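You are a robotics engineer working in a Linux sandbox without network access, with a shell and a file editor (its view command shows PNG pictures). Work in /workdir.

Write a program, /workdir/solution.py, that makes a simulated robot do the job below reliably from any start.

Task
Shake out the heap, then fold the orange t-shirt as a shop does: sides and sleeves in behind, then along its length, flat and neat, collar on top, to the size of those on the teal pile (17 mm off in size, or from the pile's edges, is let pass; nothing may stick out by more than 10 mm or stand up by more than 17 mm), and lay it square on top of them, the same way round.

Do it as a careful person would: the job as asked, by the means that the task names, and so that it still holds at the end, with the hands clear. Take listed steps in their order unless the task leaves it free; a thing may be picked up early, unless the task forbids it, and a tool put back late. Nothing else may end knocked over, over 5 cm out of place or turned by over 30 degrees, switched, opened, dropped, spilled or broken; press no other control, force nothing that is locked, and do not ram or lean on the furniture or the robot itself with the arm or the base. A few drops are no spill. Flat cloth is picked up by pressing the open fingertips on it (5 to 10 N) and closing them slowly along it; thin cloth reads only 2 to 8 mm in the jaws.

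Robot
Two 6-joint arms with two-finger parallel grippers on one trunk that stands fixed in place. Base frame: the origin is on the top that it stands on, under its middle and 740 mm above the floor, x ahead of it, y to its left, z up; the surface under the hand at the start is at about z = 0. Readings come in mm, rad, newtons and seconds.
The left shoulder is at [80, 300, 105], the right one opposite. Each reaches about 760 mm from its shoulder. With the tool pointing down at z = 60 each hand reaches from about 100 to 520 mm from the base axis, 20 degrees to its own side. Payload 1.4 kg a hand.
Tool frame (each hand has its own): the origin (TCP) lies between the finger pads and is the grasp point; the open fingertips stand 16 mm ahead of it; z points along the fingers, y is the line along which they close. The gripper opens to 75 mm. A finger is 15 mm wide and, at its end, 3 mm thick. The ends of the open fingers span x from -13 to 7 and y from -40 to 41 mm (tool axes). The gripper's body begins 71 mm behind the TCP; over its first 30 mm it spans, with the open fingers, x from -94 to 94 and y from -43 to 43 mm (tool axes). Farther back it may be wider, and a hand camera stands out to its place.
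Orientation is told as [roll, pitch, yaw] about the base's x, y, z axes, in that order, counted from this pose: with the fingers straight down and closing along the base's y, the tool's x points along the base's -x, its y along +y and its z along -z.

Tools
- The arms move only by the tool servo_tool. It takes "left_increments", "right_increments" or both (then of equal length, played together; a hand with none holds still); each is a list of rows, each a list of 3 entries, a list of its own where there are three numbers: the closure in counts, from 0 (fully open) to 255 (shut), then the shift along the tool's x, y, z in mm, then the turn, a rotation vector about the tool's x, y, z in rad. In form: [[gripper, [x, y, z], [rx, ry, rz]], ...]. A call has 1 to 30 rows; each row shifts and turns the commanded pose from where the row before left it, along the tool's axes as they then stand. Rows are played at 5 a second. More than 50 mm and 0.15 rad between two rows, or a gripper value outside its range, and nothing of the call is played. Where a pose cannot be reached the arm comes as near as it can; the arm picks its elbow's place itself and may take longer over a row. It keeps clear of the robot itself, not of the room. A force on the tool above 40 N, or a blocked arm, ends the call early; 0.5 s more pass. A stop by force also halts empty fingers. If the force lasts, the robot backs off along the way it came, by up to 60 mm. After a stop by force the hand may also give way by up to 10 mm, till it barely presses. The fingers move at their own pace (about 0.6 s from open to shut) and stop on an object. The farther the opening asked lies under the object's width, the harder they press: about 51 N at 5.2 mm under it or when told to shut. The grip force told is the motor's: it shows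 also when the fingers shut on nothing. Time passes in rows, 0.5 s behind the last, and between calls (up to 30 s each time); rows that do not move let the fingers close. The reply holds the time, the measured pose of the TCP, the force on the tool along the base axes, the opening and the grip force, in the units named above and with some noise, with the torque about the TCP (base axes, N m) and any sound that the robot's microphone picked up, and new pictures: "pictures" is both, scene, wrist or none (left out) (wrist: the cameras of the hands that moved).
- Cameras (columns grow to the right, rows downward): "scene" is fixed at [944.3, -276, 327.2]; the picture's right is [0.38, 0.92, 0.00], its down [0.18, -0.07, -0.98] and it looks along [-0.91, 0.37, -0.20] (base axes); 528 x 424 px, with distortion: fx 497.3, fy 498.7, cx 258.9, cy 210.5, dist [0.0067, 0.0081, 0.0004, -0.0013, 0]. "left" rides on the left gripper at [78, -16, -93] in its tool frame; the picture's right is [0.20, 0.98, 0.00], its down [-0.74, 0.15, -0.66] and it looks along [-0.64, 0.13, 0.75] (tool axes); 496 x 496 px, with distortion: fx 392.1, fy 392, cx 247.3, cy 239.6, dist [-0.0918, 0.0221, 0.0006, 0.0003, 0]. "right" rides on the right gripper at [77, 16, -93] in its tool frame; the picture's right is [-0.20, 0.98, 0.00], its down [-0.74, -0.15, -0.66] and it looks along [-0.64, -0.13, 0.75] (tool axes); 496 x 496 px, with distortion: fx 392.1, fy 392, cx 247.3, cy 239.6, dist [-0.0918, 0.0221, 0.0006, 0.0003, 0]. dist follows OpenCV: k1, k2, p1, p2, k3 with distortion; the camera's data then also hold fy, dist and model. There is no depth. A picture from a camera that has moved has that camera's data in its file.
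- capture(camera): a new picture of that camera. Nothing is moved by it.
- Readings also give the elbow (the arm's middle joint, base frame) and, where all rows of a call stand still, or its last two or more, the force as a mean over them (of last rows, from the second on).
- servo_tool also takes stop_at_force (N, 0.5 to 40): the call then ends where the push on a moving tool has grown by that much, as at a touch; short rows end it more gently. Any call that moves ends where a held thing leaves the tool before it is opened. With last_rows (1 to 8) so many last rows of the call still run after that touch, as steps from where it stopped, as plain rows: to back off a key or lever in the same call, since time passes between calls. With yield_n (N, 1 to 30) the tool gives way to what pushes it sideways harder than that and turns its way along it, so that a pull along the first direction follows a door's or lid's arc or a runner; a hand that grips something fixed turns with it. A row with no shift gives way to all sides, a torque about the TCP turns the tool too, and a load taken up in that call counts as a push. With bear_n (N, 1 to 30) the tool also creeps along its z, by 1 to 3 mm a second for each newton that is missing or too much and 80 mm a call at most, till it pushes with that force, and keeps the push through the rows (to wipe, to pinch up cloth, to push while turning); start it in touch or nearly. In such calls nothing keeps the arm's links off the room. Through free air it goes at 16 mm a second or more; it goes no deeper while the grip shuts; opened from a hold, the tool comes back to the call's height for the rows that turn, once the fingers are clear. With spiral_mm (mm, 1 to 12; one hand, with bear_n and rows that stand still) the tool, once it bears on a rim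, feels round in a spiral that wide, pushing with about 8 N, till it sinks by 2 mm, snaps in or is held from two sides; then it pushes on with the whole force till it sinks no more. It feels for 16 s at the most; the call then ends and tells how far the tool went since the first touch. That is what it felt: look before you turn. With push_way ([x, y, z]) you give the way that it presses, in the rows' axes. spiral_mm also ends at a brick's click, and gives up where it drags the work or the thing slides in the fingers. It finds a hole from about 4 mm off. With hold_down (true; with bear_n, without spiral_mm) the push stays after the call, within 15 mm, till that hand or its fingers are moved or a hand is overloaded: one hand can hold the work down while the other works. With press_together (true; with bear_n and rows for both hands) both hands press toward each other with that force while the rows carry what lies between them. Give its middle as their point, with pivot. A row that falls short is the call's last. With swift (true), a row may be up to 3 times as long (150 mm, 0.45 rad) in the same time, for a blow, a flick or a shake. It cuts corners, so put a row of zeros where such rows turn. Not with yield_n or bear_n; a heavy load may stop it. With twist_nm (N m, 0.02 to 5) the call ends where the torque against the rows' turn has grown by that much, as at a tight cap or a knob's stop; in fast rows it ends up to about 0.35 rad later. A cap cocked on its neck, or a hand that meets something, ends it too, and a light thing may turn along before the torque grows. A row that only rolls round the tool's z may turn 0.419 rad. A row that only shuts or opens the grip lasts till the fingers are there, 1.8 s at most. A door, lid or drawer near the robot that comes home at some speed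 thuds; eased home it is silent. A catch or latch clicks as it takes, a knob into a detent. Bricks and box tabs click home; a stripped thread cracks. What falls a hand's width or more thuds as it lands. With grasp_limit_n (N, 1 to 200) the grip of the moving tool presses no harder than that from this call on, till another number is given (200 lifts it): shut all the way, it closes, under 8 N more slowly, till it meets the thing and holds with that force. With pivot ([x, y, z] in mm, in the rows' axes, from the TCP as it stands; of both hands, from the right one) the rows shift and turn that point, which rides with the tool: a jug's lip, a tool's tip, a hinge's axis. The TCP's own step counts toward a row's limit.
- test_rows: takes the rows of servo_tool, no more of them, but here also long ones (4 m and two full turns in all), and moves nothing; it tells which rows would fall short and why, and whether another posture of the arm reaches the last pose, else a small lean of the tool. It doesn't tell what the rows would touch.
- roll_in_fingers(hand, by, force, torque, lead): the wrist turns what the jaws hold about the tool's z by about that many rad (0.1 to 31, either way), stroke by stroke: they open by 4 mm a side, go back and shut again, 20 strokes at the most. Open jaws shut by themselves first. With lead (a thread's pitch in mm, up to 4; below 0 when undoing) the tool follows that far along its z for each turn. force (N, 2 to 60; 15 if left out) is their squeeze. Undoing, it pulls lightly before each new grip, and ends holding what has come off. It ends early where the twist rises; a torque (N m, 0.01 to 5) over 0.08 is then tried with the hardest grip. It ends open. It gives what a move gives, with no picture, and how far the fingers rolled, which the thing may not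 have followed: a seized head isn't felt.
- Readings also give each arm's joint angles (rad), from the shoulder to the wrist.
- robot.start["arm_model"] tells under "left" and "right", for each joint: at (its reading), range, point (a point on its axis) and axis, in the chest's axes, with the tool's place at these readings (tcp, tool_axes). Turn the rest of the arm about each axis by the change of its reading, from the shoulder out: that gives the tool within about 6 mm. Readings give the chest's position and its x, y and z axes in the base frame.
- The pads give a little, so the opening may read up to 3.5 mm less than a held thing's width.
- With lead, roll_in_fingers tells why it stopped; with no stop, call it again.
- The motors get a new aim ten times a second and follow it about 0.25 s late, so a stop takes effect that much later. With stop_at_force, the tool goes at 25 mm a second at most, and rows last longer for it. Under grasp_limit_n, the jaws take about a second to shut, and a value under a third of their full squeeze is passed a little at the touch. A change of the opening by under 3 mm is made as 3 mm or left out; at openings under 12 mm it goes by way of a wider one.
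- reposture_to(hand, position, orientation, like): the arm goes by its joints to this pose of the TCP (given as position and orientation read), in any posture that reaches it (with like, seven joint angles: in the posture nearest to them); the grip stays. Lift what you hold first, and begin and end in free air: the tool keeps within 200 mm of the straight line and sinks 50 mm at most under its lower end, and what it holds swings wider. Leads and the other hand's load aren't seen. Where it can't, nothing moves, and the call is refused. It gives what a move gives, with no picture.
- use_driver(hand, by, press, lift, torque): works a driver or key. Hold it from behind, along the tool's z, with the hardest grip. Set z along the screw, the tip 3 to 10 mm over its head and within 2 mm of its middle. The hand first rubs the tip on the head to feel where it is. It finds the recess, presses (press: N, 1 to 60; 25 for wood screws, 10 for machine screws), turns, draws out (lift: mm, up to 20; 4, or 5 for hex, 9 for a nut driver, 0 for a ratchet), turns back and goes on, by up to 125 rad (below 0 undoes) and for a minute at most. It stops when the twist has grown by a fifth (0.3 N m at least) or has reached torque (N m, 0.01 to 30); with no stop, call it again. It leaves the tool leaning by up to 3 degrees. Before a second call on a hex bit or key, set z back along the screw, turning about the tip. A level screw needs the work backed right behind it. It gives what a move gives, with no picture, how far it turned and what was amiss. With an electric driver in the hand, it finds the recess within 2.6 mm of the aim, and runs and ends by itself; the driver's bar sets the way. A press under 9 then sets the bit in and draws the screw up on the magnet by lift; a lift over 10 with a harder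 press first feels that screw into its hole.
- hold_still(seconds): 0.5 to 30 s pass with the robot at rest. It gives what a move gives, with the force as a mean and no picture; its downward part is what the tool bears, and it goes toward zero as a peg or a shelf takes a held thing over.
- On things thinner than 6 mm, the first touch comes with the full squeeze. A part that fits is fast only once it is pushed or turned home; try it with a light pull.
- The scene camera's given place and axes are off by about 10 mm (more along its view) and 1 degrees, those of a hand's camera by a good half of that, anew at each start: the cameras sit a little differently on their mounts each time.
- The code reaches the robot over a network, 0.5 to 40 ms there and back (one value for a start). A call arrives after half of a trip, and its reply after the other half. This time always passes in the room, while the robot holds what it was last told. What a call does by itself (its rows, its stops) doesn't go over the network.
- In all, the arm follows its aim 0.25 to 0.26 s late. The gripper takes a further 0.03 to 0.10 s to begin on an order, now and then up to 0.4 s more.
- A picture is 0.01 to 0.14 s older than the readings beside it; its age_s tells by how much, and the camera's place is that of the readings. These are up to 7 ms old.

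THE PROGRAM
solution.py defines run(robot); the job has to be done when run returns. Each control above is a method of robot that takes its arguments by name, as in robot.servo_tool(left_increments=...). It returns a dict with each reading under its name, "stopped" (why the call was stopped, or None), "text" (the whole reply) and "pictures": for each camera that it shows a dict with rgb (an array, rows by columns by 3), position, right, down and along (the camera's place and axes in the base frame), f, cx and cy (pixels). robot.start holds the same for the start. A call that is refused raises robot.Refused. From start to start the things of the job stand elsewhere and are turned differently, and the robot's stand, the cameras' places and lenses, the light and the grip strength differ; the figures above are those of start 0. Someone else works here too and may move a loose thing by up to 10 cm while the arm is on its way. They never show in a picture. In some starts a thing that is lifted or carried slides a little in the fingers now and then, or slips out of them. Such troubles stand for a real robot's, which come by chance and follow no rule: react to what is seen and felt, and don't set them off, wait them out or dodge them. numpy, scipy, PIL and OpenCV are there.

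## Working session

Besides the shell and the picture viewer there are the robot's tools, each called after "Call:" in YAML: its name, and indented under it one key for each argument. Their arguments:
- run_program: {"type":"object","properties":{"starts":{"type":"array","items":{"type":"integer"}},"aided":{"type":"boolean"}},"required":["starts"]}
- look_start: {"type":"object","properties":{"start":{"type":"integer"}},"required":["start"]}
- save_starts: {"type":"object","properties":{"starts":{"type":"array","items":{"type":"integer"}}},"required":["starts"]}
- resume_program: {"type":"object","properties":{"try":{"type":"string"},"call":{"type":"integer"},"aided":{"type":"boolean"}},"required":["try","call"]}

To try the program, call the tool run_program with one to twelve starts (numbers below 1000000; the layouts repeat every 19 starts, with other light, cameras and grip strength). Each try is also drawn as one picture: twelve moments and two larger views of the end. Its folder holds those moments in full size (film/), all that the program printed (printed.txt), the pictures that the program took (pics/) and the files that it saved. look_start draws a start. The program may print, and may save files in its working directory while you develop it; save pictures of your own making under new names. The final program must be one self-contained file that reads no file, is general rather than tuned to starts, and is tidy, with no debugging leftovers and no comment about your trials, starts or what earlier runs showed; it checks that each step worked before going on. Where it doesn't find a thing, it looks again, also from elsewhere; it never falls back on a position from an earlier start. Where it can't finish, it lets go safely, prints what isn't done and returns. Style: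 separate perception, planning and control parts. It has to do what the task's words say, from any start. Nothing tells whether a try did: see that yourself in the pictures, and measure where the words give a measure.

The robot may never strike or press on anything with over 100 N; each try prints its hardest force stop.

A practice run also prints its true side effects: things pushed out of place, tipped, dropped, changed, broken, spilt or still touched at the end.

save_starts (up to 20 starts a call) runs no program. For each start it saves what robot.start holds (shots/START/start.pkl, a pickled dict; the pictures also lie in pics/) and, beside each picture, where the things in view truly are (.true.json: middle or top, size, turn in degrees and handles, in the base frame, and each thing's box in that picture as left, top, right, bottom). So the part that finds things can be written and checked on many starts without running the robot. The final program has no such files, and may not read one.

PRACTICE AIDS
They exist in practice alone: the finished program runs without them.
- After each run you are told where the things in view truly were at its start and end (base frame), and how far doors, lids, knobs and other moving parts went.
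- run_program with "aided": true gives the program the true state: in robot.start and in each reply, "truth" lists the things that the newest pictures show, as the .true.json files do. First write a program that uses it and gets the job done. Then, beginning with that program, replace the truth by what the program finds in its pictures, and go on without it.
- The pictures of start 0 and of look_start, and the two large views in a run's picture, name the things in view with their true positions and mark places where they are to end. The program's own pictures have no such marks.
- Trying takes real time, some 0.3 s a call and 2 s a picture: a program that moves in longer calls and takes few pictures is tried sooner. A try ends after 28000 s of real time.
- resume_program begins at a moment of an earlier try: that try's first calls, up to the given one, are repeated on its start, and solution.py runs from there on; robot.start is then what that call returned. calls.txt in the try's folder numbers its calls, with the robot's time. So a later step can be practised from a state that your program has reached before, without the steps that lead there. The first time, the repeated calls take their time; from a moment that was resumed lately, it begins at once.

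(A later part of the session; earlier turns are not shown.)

```bash
cd /workdir; ls runs/061_start79 runs/061_start79/pics | head -120; cat src/x_dev.py
```

```text
runs/061_start79:
calls.txt
film
film.png
log.txt
pics
pile.pkl
printed.txt
solution.py
state1.pkl
state2.pkl
state3.pkl
state4.pkl
v020_shirt.png
v038_shirt.png
v079_shirt.png
v091_shirt.png
v108_packet.png
v_pile.png

runs/061_start79/pics:
000_left.json
000_left.png
000_right.json
000_right.png
000_scene.json
000_scene.png
003_right.json
003_right.png
006_right.json
006_right.png
008_right.json
008_right.png
010_right.json
010_right.png
013_right.json
013_right.png
015_right.json
015_right.png
017_right.json
017_right.png
020_right.json
020_right.png
024_left.json
024_left.png
036_right.json
036_right.png
038_right.json
038_right.png
041_right.json
041_right.png
043_right.json
043_right.png
047_left.json
047_left.png
052_right.json
052_right.png
064_right.json
064_right.png
066_right.json
066_right.png
076_right.json
076_right.png
087_right.json
087_right.png
089_right.json
089_right.png
098_right.json
098_right.png
100_right.json
100_right.png
108_right.json
108_right.png
110_right.json
110_right.png
114_left.json
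114_left.png
128_right.json
128_right.png
130_right.json
130_right.png
134_left.json
134_left.png
141_right.json
141_right.png
143_right.json
143_right.png
145_right.json
145_right.png


# ================================================================ DEV OVERLAY
import pickle, time, os, sys, re, traceback
np.set_printoptions(precision=1, suppress=True, linewidth=200)
T0 = time.time()
LOG = open('log.txt', 'w')
START = int(re.findall(r'start(\d+)', os.getcwd())[-1]) if 'start' in os.getcwd() else -1
NCALL, PICS, JOB = [0], set(), [None]
def say(*a):
    print(*a, file=LOG, flush=True)
def things(reply, name='orange'):
    t = reply.get('truth') or []
    t = t['things'] if isinstance(t, dict) else t
    return [x for x in t if name in x['name']]
def fmt(f):
    if isinstance(f, Piece): return fmt(f.frame) + ' %.0fx%.0f' % (f.length, f.width)
    return '(%.0f,%.0f,%.2f)' % (*f.origin, f.angle) if isinstance(f, Frame) else str(f)
def callers(n=5):
    f, out = sys._getframe(2), []
    while f and len(out) < n:
        if f.f_code.co_name not in ('wrapped', '<listcomp>', '<lambda>', 'play', 'fly', '<genexpr>'): out.append(f.f_code.co_name)
        f = f.f_back
    return out
_play = Driver.play
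def play(self, paths, pictures='none', *a, **k):
    who = callers()
    if pictures == 'none' and who[0] not in ('travel','look_from') and PICS & set(who[:4]): pictures = 'both'
    ok = _play(self, paths, pictures, *a, **k)
    r = self.reply
    for h in paths:
        p, R = self.pose(h); c, _ = self.aimed(h)
        say(f"  [{NCALL[0]}] {'<'.join(who[:3]):28s} t={r['clock']:.1f} real={time.time()-T0:.0f} {h[0]} aim{c} off{p-c} z{np.round(R[:,2]*100).astype(int)} F{np.array(r[h+'_wrist_force'])} e={self.joints(h)[2]:.2f} w={r[h+'_gripper_width']}", '' if ok else 'FAIL %s %s' % (r['stopped'], [x for x in r['text'].split('\n') if 'reach' in x]))
    teal = [np.array(x['centre'][:2]) for x in things(r, 'teal') if x['centre'][2] > 20]
    if teal:
        if 'teal' in LAST and np.linalg.norm(teal[0] - LAST['teal']) > 1.5: say('R   TEAL MOVED', NCALL[0], '<'.join(who[:3]), teal[0] - LAST['teal'])
        LAST['teal'] = teal[0]
    if not ok: say('R FAIL', NCALL[0], '<'.join(who[:3]), r['stopped'], [x for x in r['text'].split('\n') if 'reach' in x])
    return ok
Driver.play = play
class Counted:
    def __init__(s, r): s.r = r; s.start = r.start; s.Refused = r.Refused
    def __getattr__(s, n):
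        def f(*a, **k):
            NCALL[0] += 1
            return getattr(s.r, n)(*a, **k)
        return f
def tell(frame, tag):
    for x in things(JOB[0].driver.reply):
        say('R  ', tag, 'own', np.c_[frame.local(np.array(x['own_corners'])), np.array(x['own_corners'])[:, 2]].round().astype(int).tolist(), 'corners', frame.local(np.array(x['corners'])).round().astype(int).tolist(), 'neck', frame.local(x['neck']).round(), 'top', x['top_z'], 'open', x['lies_open'])
def draw(views, frame, name, z=8, ur=(-60, 500), vr=(-300, 300), us=(0, 217, 434)):
    t = TopView(views, frame, ur, vr, z, 1.0); im = t.rgb.copy()
    for v in (-94.5, 94.5): im[::6, int(v - vr[0])] = (0, 0, 255)
    for u in us: im[int(u - ur[0]), ::6] = (0, 0, 255)
    cv2.imwrite(name + '.png', im[..., ::-1])
def draw_piece(views, frame, name, z): draw(views, frame, name, z, (-180, 180), (-170, 170), (-114.5, 114.5))
def after(owner, name, fn):
    old = owner[name] if isinstance(owner, dict) else getattr(owner, name)
    def wrapped(*a, **k):
        r = old(*a, **k); fn(r, *a, **k); return r
    owner.__setitem__(name, wrapped) if isinstance(owner, dict) else setattr(owner, name, wrapped)
G = globals(); LAST = {}
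def W(): return [JOB[0].driver.width(h) for h in HANDS]
def keep(name, views):
    pickle.dump([(v.rgb, v.labels, v.lens, v.distortion, v.camera()) for v in views], open(name + '.pkl', 'wb'))
def _shirt(r, job):
    say('R shirt', NCALL[0], fmt(job.shirt), job.folded, [tuple(e) for e in side_edges(cloth_points(r, job.shirt, 6), job.shirt, (20, 60, 120, 200, 280, 350, 420)).astype(int).tolist()] if job.folded else '')
    draw(r, job.shirt, 'v%03d_shirt' % NCALL[0], 5); tell(job.shirt, 'shirt')
def _packet(r, job):
    say('R packet', NCALL[0], fmt(job.packet)); draw_piece(LAST['pts'], job.packet.frame, 'v%03d_packet' % NCALL[0], 15); tell(job.packet.frame, 'packet')
def _pile(r, views, frame):
    say('R pile', NCALL[0], fmt(r), [(r.frame.local(x['centre']).round().tolist(), round(float(np.degrees(wrap(np.radians(x['yaw'] - 90) - r.frame.angle))), 1)) for x in things(JOB[0].driver.reply, 'teal')] if r else '')
    if r: draw_piece(views, r.frame, 'v_pile', 36); keep('pile', views)
def extent(p, name):
    rows = [p[np.abs(p[:, 0] - u) < 4, 1] for u in (-85, -60, -30, 0, 40, 85)]; cols = [p[np.abs(p[:, 1] - v) < 4, 0] for v in (-70, 0, 70)]
    c, s, a = cv2.minAreaRect(np.float32(p)); a = (a + 45) % 90 - 45
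    say('R', name, 'box u', p[:, 0].min(), p[:, 0].max(), 'v', p[:, 1].min(), p[:, 1].max(), 'rect', np.round(c), np.round(sorted(s)), round(a, 1), 'sides', [(int(r.min()), int(r.max())) for r in rows if len(r)], 'ends', [(int(r.min()), int(r.max())) for r in cols if len(r)])
def _foot(r, views, frame, label, *a):
    if label == ORANGE and len(r):
        extent(r, 'FINAL'); draw_piece(views, frame, 'v%03d_final' % NCALL[0], 60); tell(frame, 'final'); keep('final', views)
_footprint0 = footprint
after(Job, 'find_shirt', _shirt); after(Job, 'find_packet', _packet); after(G, 'fit_pile', _pile); after(G, 'footprint', _foot)
def _height(r, views, frame, zs):
    col = np.zeros((260, 230), np.uint8)
    for u, v, z in r: col[int(u + 130):int(u + 132), int(v + 115):int(v + 117)] = np.clip((z - zs[0] - 3) / 45 * 255, 1, 255)
    im = cv2.applyColorMap(col, cv2.COLORMAP_TURBO); im[col == 0] = 0
    cv2.imwrite('h%03d.png' % NCALL[0], np.vstack([TopView(views, frame, (-130, 130), (-115, 115), zs[0] + 22, 1.0).rgb[..., ::-1], im])); keep('h%03d' % NCALL[0], views)
    say('R   height', NCALL[0], len(r), len(r) and np.percentile(r[:, 2], [5, 50, 95, 99.5, 100]), peaks(r, 0, 24)[:3].round().astype(int).tolist(), 'true', [x['top_z'] for x in things(JOB[0].driver.reply)])
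after(G, 'height_map', _height)
after(G, 'cloth_points', lambda r, views, *a: LAST.update(pts=views))
after(Job, 'find_strip', lambda r, job: say('R strip', fmt(r)))
after(G, 'match_outline', lambda r, *a: say('   match', fmt(r[0]), round(r[1], 2), round(r[2], 2)))
after(G, 'find_part', lambda r, v, shirt, *a, **k: say('R   sleeve', shirt.local(r[0].world(a[0])) - a[0], round(r[0].angle - shirt.angle, 2), round(r[1], 2)))
after(G, 'calibrate', lambda r, *a: say('R calibrated', fmt(r[0]), round(r[1], 2)))
after(G, 'plan_slide', lambda r, p, piece, end, z: say('R slide', NCALL[0], fmt(piece.frame), '->', fmt(end), r and {h: (p.round().tolist(), round(l, 1)) for h, (p, l) in r.presses.items()}))
after(Hands, 'pinch', lambda r, *a: say('R   pinch', NCALL[0], W())); after(Hands, 'nip', lambda r, *a: say('R   nip', NCALL[0], r, W()))
after(Hands, 'scoop', lambda r, h, c: say('R   scoop', NCALL[0], r, W(), JOB[0].toes))
after(Hands, 'prepare', lambda r, h, o, *a: say('R   plan', callers()[1:3], round(h.postures.search(o)[0]), h.flipped))
after(Hands, 'nudge', lambda r, h, n: say('R   nudge', NCALL[0], JOB[0].pile.frame.local(n.frame.origin).round(), round(n.overhang), [round(h.postures.search({k: n.outline()})[0]) if np.isfinite(h.postures.search({k: n.outline()})[0]) else None for k in HANDS]))
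after(Driver, 'anchor', lambda r, d, h: say('R anchor', NCALL[0], h, d.adrift, d.pose(h)[0] - d.aimed(h)[0], d.reply['text'][-200:].replace('\n', '|')))
_survey = Job.survey
def survey(job):
    f = f'/workdir/cache/{START}.pkl'
    if not os.path.exists(f):
        _survey(job); pickle.dump((job.driver.robot.start, {h: job.driver.arms[h].errors for h in HANDS}, (job.shirt.origin, job.shirt.angle), job.eyes.fingers), open(f, 'wb')); return
    _, e, sh, job.eyes.fingers = pickle.load(open(f, 'rb'))
    for h in HANDS: job.driver.arms[h].errors = e[h]
    job.shirt = Frame(*sh); job.room = Room(job.driver.arms, job.shirt); job.eyes.park(*HANDS)
    exec(open('/workdir/dev/layouts.py').read().split('if __name__')[0], LAST); p = LAST['L'][START % 19][1]
    job.find_pile(Frame(np.array(p['centre'][:2]), np.radians(p['yaw'] - 90)))
Job.survey = survey
def state(job): return dict(start=job.driver.robot.start, errors={h: job.driver.arms[h].errors for h in HANDS}, fingers=job.eyes.fingers, shirt=(job.shirt.origin, job.shirt.angle), folded=list(job.folded), table=job.room.table, toes=job.toes, **{k: v and (v.frame.origin, v.frame.angle, v.length, v.width) for k, v in (('pile', job.pile), ('packet', job.packet))})
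HOOKS, RESUME, STOP = {}, None, 99
def run(robot):
    r, first = Counted(robot), 0
    if robot.start['clock'] > 0:
        s = pickle.load(open(f'/workdir/runs/{RESUME[0]}/state{RESUME[1]}.pkl', 'rb')); first = RESUME[1]; r.start = s['start']
    job = JOB[0] = Job(r); d = job.driver
    if first:
        d.reply = robot.start; job.eyes.fingers = s['fingers']; job.shirt = Frame(*s['shirt']); job.folded = s['folded']; job.toes = s['toes']
        for h in HANDS: d.arms[h].errors = s['errors'][h]; d.take_up(h); d.opening[h] = d.width(h)
        job.pile, job.packet = (v and Piece(Frame(v[0], v[1]), v[2], v[3]) for v in (s['pile'], s['packet']))
        if job.pile.length < 222: job.pile = Piece(job.pile.frame.at([1.5, 0]), job.pile.length + 14, job.pile.width + 11)
        job.room = Room(d.arms, job.shirt); job.room.table = s['table']; job.room.set_pile(job.pile); d.postures.obstacles = pile_as_balls(job.pile)
    HOOKS.get('init', lambda j: 0)(job)
    for k, (name, step) in list(enumerate(job.steps()))[first:STOP]:
        if k: pickle.dump(state(job), open(f'state{k}.pkl', 'wb'))
        say('R == step', k, name, 'at call', NCALL[0], 't', round(d.reply['clock']), 'real', round(time.time() - T0))
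        try:
            step(); HOOKS.get(k, lambda j: 0)(job)
        except Exception as e:
            say('R TROUBLE', repr(e), '' if isinstance(e, Trouble) else traceback.format_exc()); print('TROUBLE', repr(e)); job.hands.put_down(); return
def laid_look(job):
    views = job.eyes.look_round(job.pile.frame.origin)
    uv = _footprint0(views, job.pile.frame, ORANGE, np.arange(PILE_TOP + 6, PILE_TOP + 30, 4))
    if len(uv): extent(uv, 'LAID'); draw_piece(views, job.pile.frame, 'v%03d_laid' % NCALL[0], 60); tell(job.pile.frame, 'laid'); keep('laid', views)
after(Job, 'press_side', lambda r, job, fold: say('R   side', r, round(fold.line, 1), round(job.excess, 1)))
```

```bash
cd /workdir; cat src/b_percept.py
```

```text
# ---------------------------------------------------------------- perception

# Half of the garment's pattern in its own frame, from the hem's corner to the back of the neck.
PATTERN = np.array([[434.5, 166.5], [168, 166.5], [186, 204], [97, 261], [84, 252],
                    [33, 162], [-5, 67.5], [-16.5, 54.5], [-5.5, 33]])
FOLDED_HALF = np.vstack([[[434.5, 87], [3, 87]], PATTERN[-3:]])
CLOTH_Z, PILE_TOP = 3.0, 42.0
PILE_RIM = 14.0, 11.0       # what the rounded edges add to the length and width of the pile's top
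SEEN_TIPS = np.array([[3.5, -40.5, 18.0], [3.5, 40.5, 18.0]])    # the open tips' corners, tool axes
HIDDEN, TABLE, ORANGE, TEAL = range(4)


def shirt_outline(folded=()):
    """The shirt's outline with these of its sides (1 toward +v, -1 toward -v) folded in."""
    plus, minus = (FOLDED_HALF if side in folded else PATTERN for side in (1, -1))
    return np.vstack([plus, [[0, 0]], minus[::-1] * [1, -1]])


OUTLINE = shirt_outline()


def grown(mask, pixels):
    return cv2.dilate(mask.astype(np.uint8), np.ones((2 * pixels + 1,) * 2, np.uint8)) > 0


def cleaned(mask, pixels):
    return cv2.morphologyEx(mask.astype(np.uint8), cv2.MORPH_OPEN, np.ones((pixels, pixels), np.uint8)) > 0


def largest_patch(mask):
    """The largest patch of a mask, its holes filled."""
    contours, _ = cv2.findContours(np.uint8(cleaned(mask, 3)), cv2.RETR_EXTERNAL, cv2.CHAIN_APPROX_NONE)
    patch = np.zeros(mask.shape, np.uint8)
    if contours:
        cv2.drawContours(patch, [max(contours, key=cv2.contourArea)], -1, 1, -1)
    return patch > 0


def classify(rgb):
    """Label each pixel by its colour; the robot's dark parts hide what lies behind them."""
    image = cv2.GaussianBlur(rgb.astype(np.float32), (0, 0), 0.8)
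    red, green, blue = np.moveaxis(image, 2, 0)
    total = image.sum(2) + 15
    orange = cleaned(((red - blue) / total > 0.24) & (red > 55), 3)
    teal = cleaned((np.minimum(green, blue + 6) - red) / total > 0.12, 3)
    dark = cleaned((image.max(2) < 75) & ~orange & ~teal, 5)
    labels = np.full(red.shape, TABLE, np.uint8)
    labels[dark] = HIDDEN
    labels[teal] = TEAL
    labels[orange] = ORANGE
    return labels


class View:
    """One picture, and the way between its pixels and the room."""

    def __init__(self, picture, arm=None, q=None):
        self.rgb, self.arm = picture["rgb"], arm
        self.lens = np.array([[picture["f"], 0, picture["cx"]], [0, picture["fy"], picture["cy"]], [0, 0, 1]])
        self.distortion = np.array(picture["dist"], float)
        axes = np.c_[picture["right"], picture["down"], picture["along"]]
        self.given = np.array(picture["position"], float), Rotation.from_matrix(axes).as_matrix()
        self.posture = arm.posture(q) if arm else None
        self.labels = classify(self.rgb)

    def on_mount(self, errors):
        place, axes = self.given
        return place + axes @ errors[6:9], axes @ turn(errors[9:12])

    def camera(self, errors=None):
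        """The camera's place and axes, with the arm's errors taken out."""
        if self.arm is None:
            return self.given
        errors = self.arm.errors if errors is None else errors
        rotation, shift = self.arm.correction(self.posture, errors)
        place, axes = self.on_mount(errors)
        return rotation @ place + shift, rotation @ axes

    def rays(self, pixels):
        flat = cv2.undistortPoints(np.float64(pixels).reshape(-1, 1, 2), self.lens, self.distortion)
        return np.c_[flat.reshape(-1, 2), np.ones(len(pixels))]

    def ground(self, pixels, z):
        place, axes = self.camera()
        rays = self.rays(pixels) @ axes.T
        return place[:2] + rays[:, :2] * (z - place[2]) / np.minimum(rays[:, 2:], -0.02)

    def pixels(self, points):
        """Where points of the room show; those out of the lens's field fall far outside."""
        place, axes = self.camera()
        local = (points - place) @ axes
        flat = local[..., :2] / np.maximum(local[..., 2:], 1.0)
        square = np.minimum((flat * flat).sum(-1, keepdims=True), 1.5)
        flat = flat * (1 + self.distortion[0] * square + self.distortion[1] * square * square)
        flat[local[..., 2] < 1] = -9
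        return np.float32(np.clip(flat, -9, 9) * self.lens[[0, 1], [0, 1]] + self.lens[:2, 2])

    def sample(self, image, points, smooth=False):
        return cv2.remap(image, self.pixels(points), None, cv2.INTER_LINEAR if smooth else cv2.INTER_NEAREST)

    def hide_links(self, joints, radius=60.0):
        """Blank what a chain of links may cover, but for cloth that plainly shows there."""
        place, axes = self.camera()
        points = np.vstack([np.linspace(a, b, 12) for a, b in zip(joints, joints[1:])])
        cover = np.zeros_like(self.labels)
        for pixel, depth in zip(self.pixels(points), (points - place) @ axes[:, 2]):
            if depth > 40:
                cv2.circle(cover, (int(pixel[0]), int(pixel[1])), int(self.lens[0, 0] * radius / depth), 1, -1)
        self.labels[(cover > 0) & (self.labels == TABLE)] = HIDDEN

    def outline(self, label, step=4, beside=(TABLE,)):
        """Pixels on the edge of a thing, where only the given things lie beside it."""
        unsure = grown(~np.isin(self.labels, (label, *beside)), 6)
        unsure[:3] = unsure[-3:] = unsure[:, :3] = unsure[:, -3:] = True
        contours, _ = cv2.findContours(np.uint8(self.labels == label), cv2.RETR_EXTERNAL, cv2.CHAIN_APPROX_NONE)
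        pixels = np.vstack([np.zeros((0, 2), int)] + [c[::step, 0] for c in contours if cv2.contourArea(c) > 600])
        return pixels[~unsure[pixels[:, 1], pixels[:, 0]]]


def find_fingers(views):
    """The open gripper's mask in a hand's pictures: it is dark in all of them. Also its two tips."""
    bright = np.percentile([cv2.GaussianBlur(v.rgb, (0, 0), 1).max(2) for v in views], 85, axis=0)
    count, parts, stats, _ = cv2.connectedComponentsWithStats(np.uint8(bright < 0.6 * np.median(bright[:130])))
    low = stats[:, cv2.CC_STAT_TOP] + stats[:, cv2.CC_STAT_HEIGHT] > 0.85 * len(bright)
    mask = np.isin(parts, [k for k in range(1, count) if low[k] and stats[k, cv2.CC_STAT_AREA] > 3000])
    tips = []
    for first, last in ((60, 250), (280, 440)):
        rows, columns = np.nonzero(mask[:, first:last])
        if len(rows) == 0:
            return mask, None
        tips.append([first + columns[rows <= rows.min() + 3].mean(), rows.min()])
    return mask, np.array(tips)


class TopView:
    """The table seen from above, put together from several views for a plane at height z."""

    def __init__(self, views, frame, u_range, v_range, z, cell=2.0):
        self.frame, self.cell = frame, cell
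        self.u, self.v = np.arange(*u_range, cell), np.arange(*v_range, cell)
        self.uv = np.stack(np.meshgrid(self.u, self.v, indexing="ij"), -1)
        points = np.dstack([frame.world(self.uv), np.full(self.uv.shape[:2], z)])
        votes = np.zeros((4, *self.uv.shape[:2]))
        colour = np.zeros(points.shape)
        for view in views:
            labels = view.sample(view.labels, points)
            ray = points - view.camera()[0]
            weight = (labels != HIDDEN) * (ray[..., 2] ** 2 / (ray * ray).sum(2)) ** 8
            colour += weight[..., None] * view.sample(view.rgb, points, smooth=True)
            for label in (TABLE, ORANGE, TEAL):
                votes[label] += weight * (labels == label)
        self.labels = votes.argmax(0)
        self.rgb = np.uint8(colour / np.maximum(votes.sum(0), 1e-30)[..., None])

    def blob(self, label):
        return largest_patch(self.labels == label)


def footprint(views, frame, label, heights, reach=(200, 180), cell=1.5):
    """The points of the frame that a thing covers: at one of these heights, no view sees past it there."""
    uv = np.stack(np.meshgrid(*(np.arange(-half, half, cell) for half in reach), indexing="ij"), -1)
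    covered = np.zeros(uv.shape[:2], bool)
    for z in heights:
        points = np.dstack([frame.world(uv), np.full(covered.shape, z)])
        labels = np.array([view.sample(view.labels, points) for view in views])
        covered |= (labels == label).any(0) & ((labels == label) | (labels == HIDDEN)).all(0)
    return uv[largest_patch(covered)]


def height_map(views, frame, heights, reach=(125, 105), cell=1.5):
    """Points on the orange cloth's top, as (u, v, z): at each, the height at which the views' grain agrees best."""
    def blurred(image, pixels):
        return cv2.GaussianBlur(image, (0, 0), pixels)

    uv = np.stack(np.meshgrid(*(np.arange(-half, half, cell) for half in reach), indexing="ij"), -1)
    masks, grains, scores = [np.float32(view.labels == ORANGE) for view in views], [], []
    for view, mask in zip(views, masks):
        shade = np.log(view.rgb[..., :2].sum(2, dtype=np.float32) + 10) * mask
        fine, coarse = (blurred(shade, pixels) / (blurred(mask, pixels) + 1e-6) for pixels in (0.9, 5))
        grains.append(fine - coarse)
    for z in heights:
        points = np.dstack([frame.world(uv), np.full(uv.shape[:2], z)])
        samples = [(view.sample(grain, points, smooth=True), view.sample(mask, points))
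                   for view, grain, mask in zip(views, grains, masks)]
        score, weight = 0.0, 0.3
        for (first, in_first), (second, in_second) in itertools.combinations(samples, 2):
            both, joint, one, two = (blurred(in_first * in_second * image, 7 / cell)
                                     for image in (1, first * second, first * first, second * second))
            score, weight = score + both * joint / np.sqrt(one * two + 1e-12), weight + both
        scores.append(score / weight)
    top = cv2.medianBlur(np.float32(heights[np.argmax(scores, 0)]), 5) * (np.max(scores, 0) > 0.35)
    top = cv2.morphologyEx(top, cv2.MORPH_OPEN, np.ones((11, 11), np.uint8))
    return np.dstack([uv, top])[top > 0]


def peaks(points, lowest, apart):
    """The highest of the points, each so far from those before it, down to this height."""
    found = []
    while len(points) and points[:, 2].max() > lowest:
        found.append(points[points[:, 2].argmax()])
        points = points[np.linalg.norm(points[:, :2] - found[-1][:2], axis=1) > apart]
    return np.reshape(found, (-1, 3))


def whole_table(views, z):
    return TopView(views, Frame(np.zeros(2), 0.0), (-50, 900), (-850, 850), z, cell=5.0)


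def match_outline(top, outline, angles):
    """The frame in which an outline best covers the orange; the share of the orange that agrees, and of the outline."""
    blob = top.blob(ORANGE)
    if blob.sum() * top.cell ** 2 < 10000:
        return None, 0.0, 0.0
    score = np.float32(blob) - np.float32((top.labels != HIDDEN) & ~blob)
    half = int(330 / top.cell)
    score = np.pad(score, half)
    middle, best = (outline.min(0) + outline.max(0)) / 2, (-np.inf, None, 0)
    for angle in angles:
        shape, turned = np.zeros((2 * half + 1,) * 2, np.float32), Frame(np.zeros(2), angle)
        corners = turned.world(outline - middle) / top.cell + half
        cv2.fillPoly(shape, [np.int32(np.round(corners[:, ::-1]))], 1.0)
        _, value, _, (column, row) = cv2.minMaxLoc(cv2.matchTemplate(score, shape, cv2.TM_CCORR))
        if value > best[0]:
            best = value, Frame(top.frame.world(top.uv[row, column]) - turned.world(middle), angle), shape.sum()
    return best[1], best[0] / blob.sum(), best[0] / best[2]


def slopes(function, values, indices=None):
    """Jacobian by small steps."""
    base = function(values)
    result = np.zeros((len(base), len(values)))
    for k in range(len(values)) if indices is None else indices:
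        result[:, k] = (function(values + 1e-5 * (np.arange(len(values)) == k)) - base) / 1e-5
    return base, result


def calibrate(arms, views, tips, shirt):
    """Fit both arms' errors and the shirt's frame so that all views show the flat shirt's pattern.

    The fingertips in the pictures tie each camera to its hand, and the hands are true at their
    start pose. In each view the joints may stand a little off, by their play.
    Returns the shirt's frame and the median misfit in mm.
    """
    edges = [(hand, view, view.outline(ORANGE)) for hand in HANDS for view in views if view.arm is arms[hand]]
    edges = [(hand, view, view.rays(pixels)) for hand, view, pixels in edges if len(pixels) > 10]
    size, plays = len(Arm.SPREAD), slice(2 * len(Arm.SPREAD), -3)
    span = {hand: slice(k * size, (k + 1) * size) for k, hand in enumerate(HANDS)}
    spread = np.r_[Arm.SPREAD, Arm.SPREAD, np.zeros(6 * len(edges)), 100, 100, 1]
    state = usual = np.r_[Arm.USUAL, Arm.USUAL, np.zeros(6 * len(edges)), shirt.origin, shirt.angle]
    misfit = [np.array([np.inf])]
    for round_ in range(14 if edges else 0):
        play = state[plays].reshape(-1, 6)
        spread[plays] = np.repeat(np.sqrt(Arm.PLAY ** 2 + 0.5 * (play ** 2).mean(1)), 6)
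        normal, gradient = np.diag(spread ** -2.0), (state - usual) / spread ** 2
        shirt, misfit = Frame(state[-3:-1], state[-1]), []

        def add(hand, residual, by_errors, weight=1.0, by_shirt=0.0, view_number=None):
            jacobian = np.zeros((len(residual), len(state)))
            jacobian[:, span[hand]], jacobian[:, -3:] = by_errors, by_shirt
            if view_number is not None:
                jacobian[:, plays][:, 6 * view_number:][:, :6] = by_errors[:, :6]
            normal[:] += (jacobian.T * weight) @ jacobian
            gradient[:] += jacobian.T @ (weight * residual)

        for number, (hand, view, rays) in enumerate(edges):
            errors = state[span[hand]] + np.r_[play[number], np.zeros(size - 6)]
            place, axes = view.camera(errors)

            def twist(other_errors):
                moved, turned = view.camera(other_errors)
                return np.r_[(turned @ axes.T)[[2, 0, 1], [1, 2, 0]], moved]

            rays = rays @ axes.T
            depth = (CLOTH_Z - place[2]) / np.minimum(rays[:, 2], -0.05)
            reach = rays * depth[:, None]
            uv = shirt.local(reach + place)
            residual, outward, distance = nearest_edge(uv, OUTLINE)
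            across = outward @ shirt.axes
            pull = np.c_[across, -(across * rays[:, :2]).sum(1) / np.minimum(rays[:, 2], -0.05)]
            noise = np.hypot(0.7, depth / view.lens[0, 0] * np.linalg.norm(pull, axis=1))
            weight = min(1, 25 / len(rays)) / (noise ** 2 + (distance / max(1.5, 20 * 0.6 ** round_)) ** 2)
            add(hand, residual, np.c_[cross(reach, pull), pull] @ slopes(twist, errors)[1], weight,
                np.c_[-across, outward[:, 0] * uv[:, 1] - outward[:, 1] * uv[:, 0]], number)
            misfit.append(distance)
        for hand, arm in arms.items():
            view = next(v for v in views if v.arm is arm)
            tcp, tool, _, _ = arm.chain(view.posture[0])

            def tip_misfit(errors):
                place, axes = view.on_mount(errors)
                local = (SEEN_TIPS @ tool.T + tcp - place) @ axes
                return (local / local[:, 2:] - view.rays(tips[hand]))[:, :2].ravel() * view.lens[0, 0] / 2

            def start_misfit(errors):
                rotation, shift = arm.correction(arm.posture(arm.home), errors)
                return (rotation @ arm.tcp + shift - arm.tcp) / 2

            add(hand, *slopes(start_misfit, state[span[hand]]))
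            if tips[hand] is not None:
                add(hand, *slopes(tip_misfit, state[span[hand]], range(6, 12)))
        state = state - np.linalg.solve(normal, gradient)
    for hand in HANDS:
        arms[hand].errors = state[span[hand]]
    return Frame(state[-3:-1], state[-1]), float(np.median(np.concatenate(misfit)))


def find_part(views, frame, anchor, radius, search, swing, z=CLOTH_Z, cell=2.0):
    """The frame in which the pattern round the anchor fits what shows near there, and the share that agrees."""
    around = Frame(frame.world(anchor), frame.angle)
    half, wide = int(radius / cell), int(search / cell)
    span = (-(half + wide) * cell, (half + wide + 0.5) * cell)
    top = TopView(views, around, span, span, z, cell)
    seen = np.float32(top.labels == ORANGE) - np.float32(np.isin(top.labels, (TABLE, TEAL)))
    offsets = top.uv[wide:-wide, wide:-wide]
    away = np.linalg.norm(top.uv[half:-half, half:-half], axis=2) / search
    best = -np.inf, frame, 0.0
    for angle in np.linspace(-swing, swing, 2 * int(swing / 0.04) + 1):
        corners = Frame(np.zeros(2), angle).world(OUTLINE - anchor) / cell + half
        inside = np.zeros(offsets.shape[:2], np.uint8)
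        cv2.fillPoly(inside, [np.int32(np.round(corners[:, ::-1] * 16))], 1, shift=4)
        depth = cell * (cv2.distanceTransform(inside, cv2.DIST_L2, 3) + cv2.distanceTransform(1 - inside, cv2.DIST_L2, 3))
        shape = np.float32((2.0 * inside - 1) * np.exp(-depth / 12) * (np.linalg.norm(offsets, axis=2) < radius))
        agree = cv2.matchTemplate(seen, shape, cv2.TM_CCORR)
        known = cv2.matchTemplate(np.abs(seen), np.abs(shape), cv2.TM_CCORR)
        score = (agree / np.abs(shape).sum() - 4 * (known - agree) / np.abs(shape).sum()
                 - 0.04 * away ** 2 - 0.02 * (angle / swing) ** 2)
        row, column = np.unravel_index(score.argmax(), score.shape)
        if score[row, column] > best[0]:
            turned = Frame(np.zeros(2), frame.angle + angle)
            place = around.world(top.uv[row + half, column + half]) - turned.world(anchor)
            best = score[row, column], Frame(place, turned.angle), agree[row, column] / np.abs(shape).sum()
    return best[1:]


def edge_points(views, z, label=ORANGE):
    """Where a thing's outline lies in the room, if it is at height z."""
    outlines = [(view, view.outline(label, 3)) for view in views]
    return np.vstack([np.zeros((0, 2))] + [view.ground(pixels, z) for view, pixels in outlines if len(pixels)])


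def refit(views, frame, folded=()):
    """Fit the shirt's frame closely to its outline; the folded sides, which lie less exactly, count little."""
    points, outline = edge_points(views, CLOTH_Z), shirt_outline(folded)
    for scale in (20, 12, 8, 5, 3, 2, 2):
        uv = frame.local(points)
        residual, outward, distance = nearest_edge(uv, outline)
        loose = (np.abs(uv[:, 1]) > 58) & np.isin(np.sign(uv[:, 1]), folded)
        weight = np.where(loose, 0.03 / (1 + (distance / 15) ** 2) ** 2, 1 / (1 + (distance / scale) ** 2) ** 2)
        slope = np.c_[outward, outward[:, 1] * uv[:, 0] - outward[:, 0] * uv[:, 1]]
        step = np.linalg.solve((slope.T * weight) @ slope + np.diag([1, 1, 1e4]), slope.T @ (weight * residual))
        frame = frame.at(step[:2], step[2])
    return frame


def cloth_points(views, frame, z):
    """The points about a frame that the orange cloth covers, if its edges are at height z."""
    top = TopView(views, frame, (-300, 520), (-300, 300), z)
    return frame.world(top.uv[top.blob(ORANGE)])


def side_edges(points, frame, stations):
    """How far the points reach toward -v and +v at each of these values of u."""
    uv = frame.local(points)
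    cuts = [uv[np.abs(uv[:, 0] - u) < 5, 1] for u in stations]
    return np.array([[cut.min(), cut.max()] if len(cut) else [0.0, 0.0] for cut in cuts])


def fit_piece(points, angle):
    """The rectangle, at about this angle, whose sides follow those of the points and whose ends bound them."""
    frame = Frame(points.mean(0), angle)
    for _ in range(3):
        first, last = np.percentile(frame.local(points)[:, 0], [0.1, 99.5])
        stations = first + (last - first) * np.linspace(0.14, 0.88, 15)
        edges = side_edges(points, frame, stations)
        slope, offset = np.polyfit(stations - (first + last) / 2, edges.mean(1), 1)
        frame = frame.at([(first + last) / 2, offset], np.arctan(slope))
    return Piece(frame, last - first, float(np.median(edges[:, 1] - edges[:, 0])))


def rough_pile(views):
    """Where the teal pile about lies, with its long axis; which end has the collars is left open."""
    top = whole_table(views, PILE_TOP - 10)
    points = np.float32(top.uv[top.blob(TEAL)])
    if len(points) * top.cell ** 2 < 10000:
        return None
    centre, size, degrees = cv2.minAreaRect(points)
    return Frame(np.array(centre), np.radians(degrees + 90 * (size[1] > size[0])))


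def fit_pile(views, frame):
    """The pile's top shirt, from views over its corners. Its collar end is hollow between the neck's points."""
    points = frame.world(footprint(views, frame, TEAL, np.arange(PILE_TOP - 14, PILE_TOP, 4)))
    if len(points) < 5000:
        return None
    pile = min((fit_piece(points, frame.angle + angle) for angle in (0, np.pi / 2)), key=lambda piece: piece.width)
    uv = pile.frame.local(points)
    middle, flanks = uv[np.abs(uv[:, 1]) < 20, 0], uv[np.abs(np.abs(uv[:, 1]) - 52) < 12, 0]
    collar_ahead = flanks.max() - middle.max() > middle.min() - flanks.min()
    frame = Frame(pile.frame.origin, wrap(pile.frame.angle + np.pi * collar_ahead))
    return Piece(frame.at([1.5, 0]), pile.length + PILE_RIM[0], pile.width + PILE_RIM[1])
```

```bash
cd /workdir; cat src/b3_moves.py src/b4_room.py
```

```text
# ---------------------------------------------------------------- planning: the hands' courses

SIDES = {"left": 1, "right": -1}


@dataclass
class Jaws:
    """A hand at a side edge of a piece of cloth (side: 1 toward +v, -1 toward -v).

    The tips are at u, z, and v out from the middle. The fingers lean from straight down toward
    the middle, and roll about their own axis. They turn toward +u by toe within the plane of
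    the pads, and by skew about the vertical. Care tells how closely these angles have to be met,
    and hold how closely the edge that lies in the fingers has to keep its way.
    """
    frame: Frame
    side: int
    u: float
    v: float
    z: float
    lean: float
    roll: float = 0.0
    toe: float = 0.0
    skew: float = 0.0
    opening: float = 0.0
    care: float = 1.0
    hold: float = 0.0

    def goal(self):
        along, across = Frame(self.frame.origin, self.frame.angle + self.side * self.skew).axes
        ahead, inward = lifted(along, 0), lifted(-self.side * across, 0)
        pointing = np.sin(self.lean) * inward - np.cos(self.lean) * UP
        pointing = np.cos(self.toe) * pointing + np.sin(self.toe) * ahead
        closing = np.cos(self.lean) * inward + np.sin(self.lean) * UP
        closing = -self.side * (np.cos(self.roll) * closing - np.sin(self.roll) * ahead)
        closing = unit(closing - pointing * (closing @ pointing))
        edge = lifted(self.frame.axes[0], 0)
        edge_in_tool = np.array([cross(closing, pointing), closing, pointing]) @ edge
        return Goal(lifted(self.frame.world([self.u, self.side * self.v]), self.z),
                    [(TOOL_Z, pointing, 30 * self.care), (TOOL_Y, closing, 60 * self.care),
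                     (edge_in_tool, edge, self.hold)], self.opening)

    def moved(self, out=0.0, up=0.0):
        """Drawn back along the fingers till it is so much farther out, and raised."""
        return replace(self, u=self.u - out * np.tan(self.skew), v=self.v + out, z=self.z + up)

    def opened(self, opening):
        """At another opening, with the lower fingertip in the same place."""
        half = (opening - self.opening) / 2
        return replace(self.moved(-half * np.cos(self.lean) * np.cos(self.skew), half * np.sin(self.lean)),
                       opening=opening)

    def toward(self, other, steps):
        """Even steps from here to another pose."""
        def numbers(jaws, angle):
            return np.r_[jaws.frame.origin, angle, jaws.u, jaws.v, jaws.z,
                         jaws.lean, jaws.roll, jaws.toe, jaws.skew, jaws.opening, jaws.care, jaws.hold]

        angle = self.frame.angle
        ends = numbers(self, angle), numbers(other, angle + wrap(other.frame.angle - angle))
        return [Jaws(Frame(row[:2], row[2]), self.side, *row[3:]) for row in np.linspace(*ends, steps + 1)[1:]]


def goals_of(poses):
    return {hand: [jaws.goal() for jaws in course] for hand, course in poses.items()}


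def upright(tip, across, opening):
    """Fingers straight down, closing along a level line."""
    return Goal(tip, [(TOOL_Y, lifted(across, 0), 150), (TOOL_Z, -UP, 20)], opening)


class SideFold:
    """One side and its sleeve folded in: the hand pinches the cuff and lays it across the back."""
    CUFF = np.array([119.0, 246.8])         # the place on the cuff's edge that is taken
    OUTWARD = unit([0.54, 0.84])
    SLEEVE = np.array([125.0, 225.0])
    SPAN, MARGIN, EASY = 29.0, 4.0, 6.0
    ORDER = (-1, 1)

    def __init__(self, side, excess=0.0):
        """Where the other side came out too wide by some excess, this one makes up for half of that."""
        self.side, mirror = side, np.array([1, side])
        self.line, self.land = (84.5, 14.0) if side == self.ORDER[0] else (79.5 - np.clip(excess / 2, -5, 5), 22.0)
        self.outward, self.sleeve = self.OUTWARD * mirror, self.SLEEVE * mirror
        self.inner = self.CUFF * mirror - (self.SPAN + self.MARGIN) * self.outward
        self.edge = np.array([self.outward[1], -self.outward[0]])
        self.onward = self.outward * [-1, 1]

    def grip(self, sleeve, share_open):
        """The inner finger stays in its place while the outer one closes on it."""
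        middle = sleeve.world(self.inner + self.outward * self.SPAN * share_open / 2)
        return upright(lifted(middle, 2.0), self.outward @ sleeve.axes, self.SPAN * share_open)

    def course(self, shirt, sleeve, tool, start, held, steps):
        """Goals over the shirt for a tool that stands at the start and holds this point of the pattern."""
        end = shirt.world([held[0] - 15, self.side * (2 * self.line + 10) - held[1]])
        first = bearing(self.edge @ sleeve.axes)
        swing = wrap(bearing((self.edge * [1, -1]) @ shirt.axes) - first)
        edge_in_tool, goals = tool.T @ lifted(heading(first), 0), []
        for time in np.linspace(0, 1, steps + 1)[1:]:
            share, rise = (1 - np.cos(np.pi * time)) / 2, np.sin(np.pi * time)
            tip = lifted(start + share * (end - start) + 20 * rise * shirt.axes[0], 4 + (self.land - 4) * time + 50 * rise)
            pointing = unit(lifted(np.tan(0.7 * time) * self.onward @ shirt.axes, -1))
            goals.append(Goal(tip, [(edge_in_tool, lifted(heading(first + swing * share), 0), 40),
                                    (TOOL_Z, pointing, 20)]))
        return goals

    def outline(self, shirt):
        """The whole move in a few goals."""
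        across = lifted(self.outward @ shirt.axes, 0)
        tool = np.c_[cross(across, -UP), across, -UP]
        return [self.grip(shirt, 0.5)] + self.course(shirt, shirt, tool, shirt.world(self.inner), self.inner, 5)

    def plan(self, postures, shirt, limit):
        """The least cost, and the hand that does it at that."""
        return min((postures.search({hand: self.outline(shirt)}, limit)[0], hand) for hand in HANDS)


class CollarFold:
    """The strip folded in half: both hands pinch its shoulders and take them over to the hem."""
    GRIP_U, LEAN, OPENING, MARGIN, BITE = 48.0, 0.5, 36.0, 7.0, 9.0
    HEIGHT, BEYOND, POWER, EASY = 105.0, 55.0, 2.2, 24.0

    def __init__(self, strip):
        self.length = strip.length
        self.open = {hand: Jaws(strip.collar, side, self.GRIP_U, strip.width / 2 + self.MARGIN, 1.0, self.LEAN, np.pi)
                     .opened(self.OPENING) for hand, side in SIDES.items()}
        self.held = {hand: replace(jaws, v=strip.width / 2 - self.BITE, z=24.0, lean=0.6, opening=0.0)
                     for hand, jaws in self.open.items()}

    def arch(self, steps):
        """Over to the hem, rolling with the cloth."""
        courses = {hand: [] for hand in HANDS}
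        for (hand, held), angle in itertools.product(self.held.items(), np.linspace(0, np.pi, steps + 1)[1:]):
            foot = held.z if angle < np.pi / 2 else 26.0
            way = heading(angle) / np.linalg.norm(heading(angle), self.POWER)
            courses[hand].append(replace(
                held, u=held.u + (self.length + self.BEYOND - 2 * held.u) * (1 - way[0]) / 2,
                z=foot + (self.HEIGHT - foot) * way[1], lean=np.interp(angle, [0, 1.57, 3.14], [held.lean, 1.2, 1.15]),
                roll=np.interp(angle, [0, 1.57, 2.3, 3.14], [np.pi, 1.57, 1.1, 0.1])))
        return courses

    def outline(self):
        arch = self.arch(8)
        return goals_of({hand: [self.open[hand], self.held[hand]] + arch[hand] + [arch[hand][-1].moved(40, 6)]
                         for hand in HANDS})


class Carry:
    """The packet taken by the middle of its sides and carried slack, so that it hangs as a stiff trough."""
    LEAN, OPENING, GAP, BITE, GIVE, DEEPER, PUSH = 1.25, 54.0, 12.0, 22.0, 3.0, 16.0, 1.5
    GRIP_U, SLACK, HEIGHT, HOLD, EASY = 3.0, 20.0, 140.0, 150.0, 25.0
    LEAD = np.array([9.0, -6.0])            # the packet settles short of where the hands lay it
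    SHORT, PAST = -24.0, 8.0                # it is set down early and drawn on, which pulls out a collar that curls under
    SHALLOWER = 0.045                       # an arm gets so much less far under it for each mm of its greater reach
    STRETCH = 3.0                           # by which the cloth and the arm give before a drawn packet follows
    SWERVE = 0.002                          # rad by which it turns for each mm that one hand draws it
    TOES = np.arange(-0.6, 0.85, 0.2)

    def __init__(self, arms, packet, pile, toes, inset=0.0):
        half = min(packet.width, pile.width - 9) / 2 - inset        # its upper half may overhang the lower one
        self.arms, self.gap = arms, self.GAP + packet.width / 2 - half
        self.edge = {hand: Jaws(packet.frame, SIDES[hand], self.GRIP_U - (self.BITE - self.GIVE) * np.tan(toe), half, 1.0,
                                self.LEAN, skew=toe) for hand, toe in toes.items()}
        self.held = {hand: edge.moved(-self.BITE, 22.0) for hand, edge in self.edge.items()}
        left, right = (np.linalg.norm(packet.frame.world([0, side * half]) - arms[hand].foot) for hand, side in SIDES.items())
        place = pile.frame.at(self.LEAD + [0, self.SHALLOWER * (left - right)])
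        self.square = {hand: Jaws(place, SIDES[hand], self.GRIP_U, half - self.BITE, PILE_TOP + 18, 1.2,
                                  toe=toe, care=0.5, hold=self.HOLD) for hand, toe in toes.items()}
        self.laid = self.within_reach(self.square)

    @classmethod
    def best_toes(cls, postures, packet, pile):
        """How each hand best stands at its side of the pile: as nearly square as its arm allows."""
        def outline(toes):
            return cls(postures.arms, packet, pile, toes).outline()

        def alone(hand, toe):
            return min((option[0] for option in postures.beginnings(hand, outline({hand: toe})[hand])), default=np.inf)

        left, right = ({toe: alone(hand, toe) for toe in cls.TOES} for hand in HANDS)
        least = {pair: 10 * np.abs(pair).sum() + max(left[pair[0]], right[pair[1]])
                 for pair in itertools.product(cls.TOES, repeat=2)}
        lowest, best = np.inf, None
        for pair in sorted(least, key=least.get)[:40]:
            if least[pair] < lowest:
                total = 10 * np.abs(pair).sum() + postures.search(outline(dict(zip(HANDS, pair))))[0]
                if total < lowest:
                    lowest, best = total, dict(zip(HANDS, pair))
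        return best

    def taken(self, poses):
        """Aim for the pile by where and how the hands have really come to hold the packet's sides."""
        for hand, (tip, tool) in poses.items():
            frame = self.edge[hand].frame
            across, _, along = lifted(frame.axes[0], 0) @ tool
            toe = np.arctan2(along, abs(across))
            self.square[hand] = replace(self.square[hand], u=frame.local(tip)[0] - self.GIVE * np.tan(toe), toe=toe)
        self.laid = self.within_reach(self.square)

    def within_reach(self, poses):
        """These poses, shifted together as far as it takes for both arms to reach them."""
        frame = next(iter(poses.values())).frame
        shift = sum(self.arms[hand].overreach(jaws.goal().tip) for hand, jaws in poses.items())
        frame = Frame(frame.origin - shift, frame.angle + self.SWERVE * frame.axes[1] @ shift)
        return {hand: replace(jaws, frame=frame) for hand, jaws in poses.items()}

    def short_hand(self):
        """The hand that can't reach its side of the pile, if there is one."""
        return next((hand for hand, jaws in self.square.items()
                     if np.linalg.norm(self.arms[hand].overreach(jaws.goal().tip)) > 4), None)

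    def scooping(self, depth, up=0.0, share_open=1.0):
        """The hands with their lower fingers so far in under the packet's sides."""
        return {hand: replace(edge.moved(-depth, up).opened(self.OPENING * share_open), care=4 if share_open == 1 else 1)
                for hand, edge in self.edge.items()}

    def lying(self, ahead):
        """The hands with the packet flat on the pile, so far beyond its place, and the fingers just clear of the pile."""
        return self.within_reach({hand: replace(jaws, u=jaws.u + ahead, z=jaws.z + 3) for hand, jaws in self.laid.items()})

    def slack(self, poses, z):
        return self.within_reach({hand: replace(jaws, v=jaws.v - self.SLACK, z=z, lean=0.8, toe=self.laid[hand].toe,
                                                skew=0.0, care=0.4, hold=self.HOLD) for hand, jaws in poses.items()})

    def outline(self):
        up, over = self.slack(self.held, self.HEIGHT), self.slack(self.lying(self.SHORT), self.HEIGHT)
        return goals_of({hand: [self.scooping(-self.gap)[hand], self.scooping(self.BITE + self.DEEPER)[hand], up[hand]]
                         + up[hand].toward(over[hand], 4) + [laid, replace(laid.moved(40, 10), hold=0.0)]
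                         for hand, laid in self.laid.items()})


@dataclass
class Slide:
    """Cloth pressed and taken along over the table from one frame to another.

    Presses: for each hand, its point and the bearing of its fingers' line, in the cloth's frame.
    """
    start: Frame
    end: Frame
    presses: dict
    z: float
    opening: float = FULL_OPEN

    @property
    def radius(self):
        return max(130.0, *(np.linalg.norm(point) for point, _ in self.presses.values()))

    def courses(self, steps):
        return {hand: [upright(lifted(frame.world(point), self.z), heading(frame.angle + line), self.opening)
                       for frame in self.start.toward(self.end, steps)] for hand, (point, line) in self.presses.items()}

    def outline(self):
        return self.courses(2 + int(abs(self.end.angle - self.start.angle) / 0.7))


@dataclass
class Nudge:
    """An edge that overhangs the pile pushed in, with the open fingers standing side by side along it.

    The frame lies where that edge belongs, with its u pointing away from the pile.
    """
    frame: Frame
    overhang: float
    OPENING, HALF_FINGER, TAPER, GAP, GIVE, Z = 60.0, 3.0, 0.25, 18.0, 8.0, PILE_TOP + 3

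    @classmethod
    def needed(cls, pile, points, let_pass):
        """Nudges for the sides and the folded end of a shirt that covers these points."""
        nudges = []
        for angle, depth, span in ((np.pi / 2, pile.width, pile.length), (-np.pi / 2, pile.width, pile.length),
                                   (0.0, pile.length, pile.width)):
            stations = np.linspace(-0.4, 0.4, 17) * span
            back, front = side_edges(points, pile.frame.at([0, 0], angle - np.pi / 2), stations).T
            edge = np.clip(np.median(front - back), depth - 6, depth + 8) / 2 if angle else depth / 2
            if front.max() - depth / 2 > let_pass and front.max() - edge > 3:
                along = np.average(stations, weights=np.maximum(front - edge, 0) ** 2)
                along = np.clip(along, -span / 2 + 55, span / 2 - 55)
                nudges.append(cls(pile.frame.at([0, 0], angle).at([edge, -along]), front.max() - edge))
        return nudges

    def goal(self, out):
        """The fingers' sides so far outside the edge's place; they lean so that those sides stand upright."""
        away, along = self.frame.axes
        return Goal(lifted(self.frame.world([out + self.HALF_FINGER, 0]), self.Z),
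                    [(TOOL_Y, lifted(along, 0), 150), (TOOL_Z, unit(lifted(-self.TAPER * away, -1)), 30)], self.OPENING)

    def outline(self):
        return [self.goal(self.overhang + self.GAP), self.goal(-self.GIVE)]


def in_pairs(spots):
    """Each spot on a piece, after its mirror image on the other side."""
    return np.reshape([[u, side * v] for u, v in spots for side in (-1, 1)], (-1, 2))


def pile_as_balls(pile):
    spots = itertools.product(np.linspace(-95, 95, 5), np.linspace(-75, 75, 4))
    return np.array([[*pile.frame.world(spot), PILE_TOP - 25, 30.0] for spot in spots])


# ---------------------------------------------------------------- planning: where the cloth should lie

class Room:
    """Finds places for the cloth: on the table, clear of the robot and the pile, and handy for the arms."""
    PLATE = np.array([[-40, -98], [40, -98], [40, 0], [40, 98], [-40, 98]])
    OVERHANG, CLEAR = 30.0, 8.0

    def __init__(self, arms, shirt):
        self.postures = Postures(arms, body_gap=30.0)
        pole = Postures.POLE[0, :2] + 45 * heading(np.linspace(-1.5, 1.5, 7)).T
        self.robot = np.vstack([pole] + [arm.foot + self.PLATE for arm in arms.values()])
        self.table, self.pile = np.vstack([self.robot, shirt.world(OUTLINE)]), None

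    def set_pile(self, pile):
        """The table is known to reach all round the robot, the pile and the shirt's first place."""
        corners = pile.frame.world(pile.outline * 1.02)
        self.pile = np.vstack(np.linspace(corners, np.roll(corners, 1, 0), 6))
        self.table = cv2.convexHull(np.float32(np.vstack([self.table, corners])))[:, 0].astype(float)
        self.postures.obstacles = pile_as_balls(pile)

    def holds(self, frame, outline, from_robot, from_pile):
        if nearest_edge(frame.world(outline), self.table)[0].max() > self.OVERHANG:
            return False
        return all(cv2.pointPolygonTest(np.float32(outline), point, True) < -clear
                   for points, clear in ((self.robot, from_robot), (self.pile, from_pile))
                   for point in frame.local(points).tolist())

    def best_place(self, frame, outline, angles, shifts, strains, limit, from_pile=CLEAR):
        """The frame in which the greatest of the strains and the way there are least; None if all pass the limit."""
        corners, middle = frame.world(outline), (outline.min(0) + outline.max(0)) / 2
        places = [Frame(frame.world(middle) + shift, frame.angle + angle).at(-middle)
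                  for *shift, angle in itertools.product(shifts, shifts, angles)]
        efforts = np.array([0.15 * np.linalg.norm(place.world(outline) - corners, axis=1).mean() for place in places])
        best, lowest = None, np.inf
        for k in np.argsort(efforts):
            bound = min(limit, lowest - efforts[k] - 3)
            if bound <= 0:
                break
            halfway = frame.toward(places[k], 2)[1]
            if self.holds(places[k], outline, self.CLEAR, from_pile) and self.holds(halfway, outline, -20.0, -20.0):
                strain = worst_strain(strains, self.postures, places[k], bound)
                if strain < bound:
                    best, lowest = places[k], strain + efforts[k]
        return best


def side_strain(side):
    """A strain tells how much more a move costs, with the cloth in some frame, than where it is easy."""
    return lambda postures, shirt, limit: SideFold(side).plan(postures, shirt, limit + SideFold.EASY)[0] - SideFold.EASY


def collar_strain(length, width, middle=0.0):
    def strain(postures, frame, limit):
        outline = CollarFold(Piece(frame.at([middle, 0]), length, width)).outline()
        return postures.search(outline, limit + CollarFold.EASY)[0] - CollarFold.EASY
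    return strain


def carry_strain(packet, pile, toes):
    def strain(postures, frame, limit):
        outline = Carry(postures.arms, replace(packet, frame=frame), pile, toes).outline()
        return postures.search(outline, limit + Carry.EASY)[0] - Carry.EASY
    return strain


def tolerant(strain, angle):
    """The strain that is left if the cloth ends up turned by this much either way."""
    def either_way(postures, frame, limit):
        first = strain(postures, frame.at([0, 0], angle), limit)
        return first if first >= limit else max(first, strain(postures, frame.at([0, 0], -angle), limit))
    return either_way


def worst_strain(strains, postures, frame, limit):
    worst = 0.0
    for strain in strains:
        if worst < limit:
            worst = max(worst, strain(postures, frame, limit))
    return worst


def plan_slide(postures, piece, end, z):
    """How a piece is best taken to another frame: pulled by two hands, or else by one that leads it."""
    start, inner = piece.frame, np.array([piece.length, piece.width]) / 2 - 40
    way = start.toward(end, 2)[1].axes @ (end.origin - start.origin)
    options = []
    if piece.length < 300:                  # the fingers stand on its two ridges, not in the groove between them
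        options += [(20 * abs(lag - 0.2), {hand: (np.zeros(2), np.pi / 2 - lag * np.sign(end.angle - start.angle))})
                    for hand in HANDS for lag in (0.0, 0.2, 0.45)]
    else:
        points = [inner * (u, v) for u in (-0.8, -0.3, 0.3, 1) for v in ((-1, 1) if piece.width > 250 else (0,))]
        for pair in itertools.permutations(points, 2):
            if np.linalg.norm(pair[0] - pair[1]) > 200:
                pulled = cv2.convexHull(np.float32([*pair, *(point - 10 * way for point in pair)]))
                pushed = [min(0, cv2.pointPolygonTest(pulled, corner, True)) for corner in piece.outline.tolist()]
                options += [(0.2 * np.linalg.norm(pushed), dict(zip(HANDS, zip(pair, (line, line)))))
                            for line in (0.0, np.pi / 2)]
        moment = (end.angle - start.angle) * (piece.length ** 2 + piece.width ** 2) / 12
        for point in itertools.product(*np.linspace(-inner, inner, 9).T):
            astray = abs(point[0] * way[1] - point[1] * way[0] - moment) - 0.4 * way @ point
            options += [(170 + 0.5 * astray / max(np.linalg.norm(way), 1.0), {hand: (np.array(point), 0.0)})
                        for hand in HANDS]
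    best, lowest = None, np.inf
    for penalty, presses in sorted(options, key=lambda option: option[0]):
        if penalty < lowest:
            slide = Slide(start, end, presses, z)
            cost = postures.search(slide.outline(), 40.0)[0]
            if cost < 40 and cost + penalty < lowest:
                best, lowest = slide, cost + penalty
    return best
```

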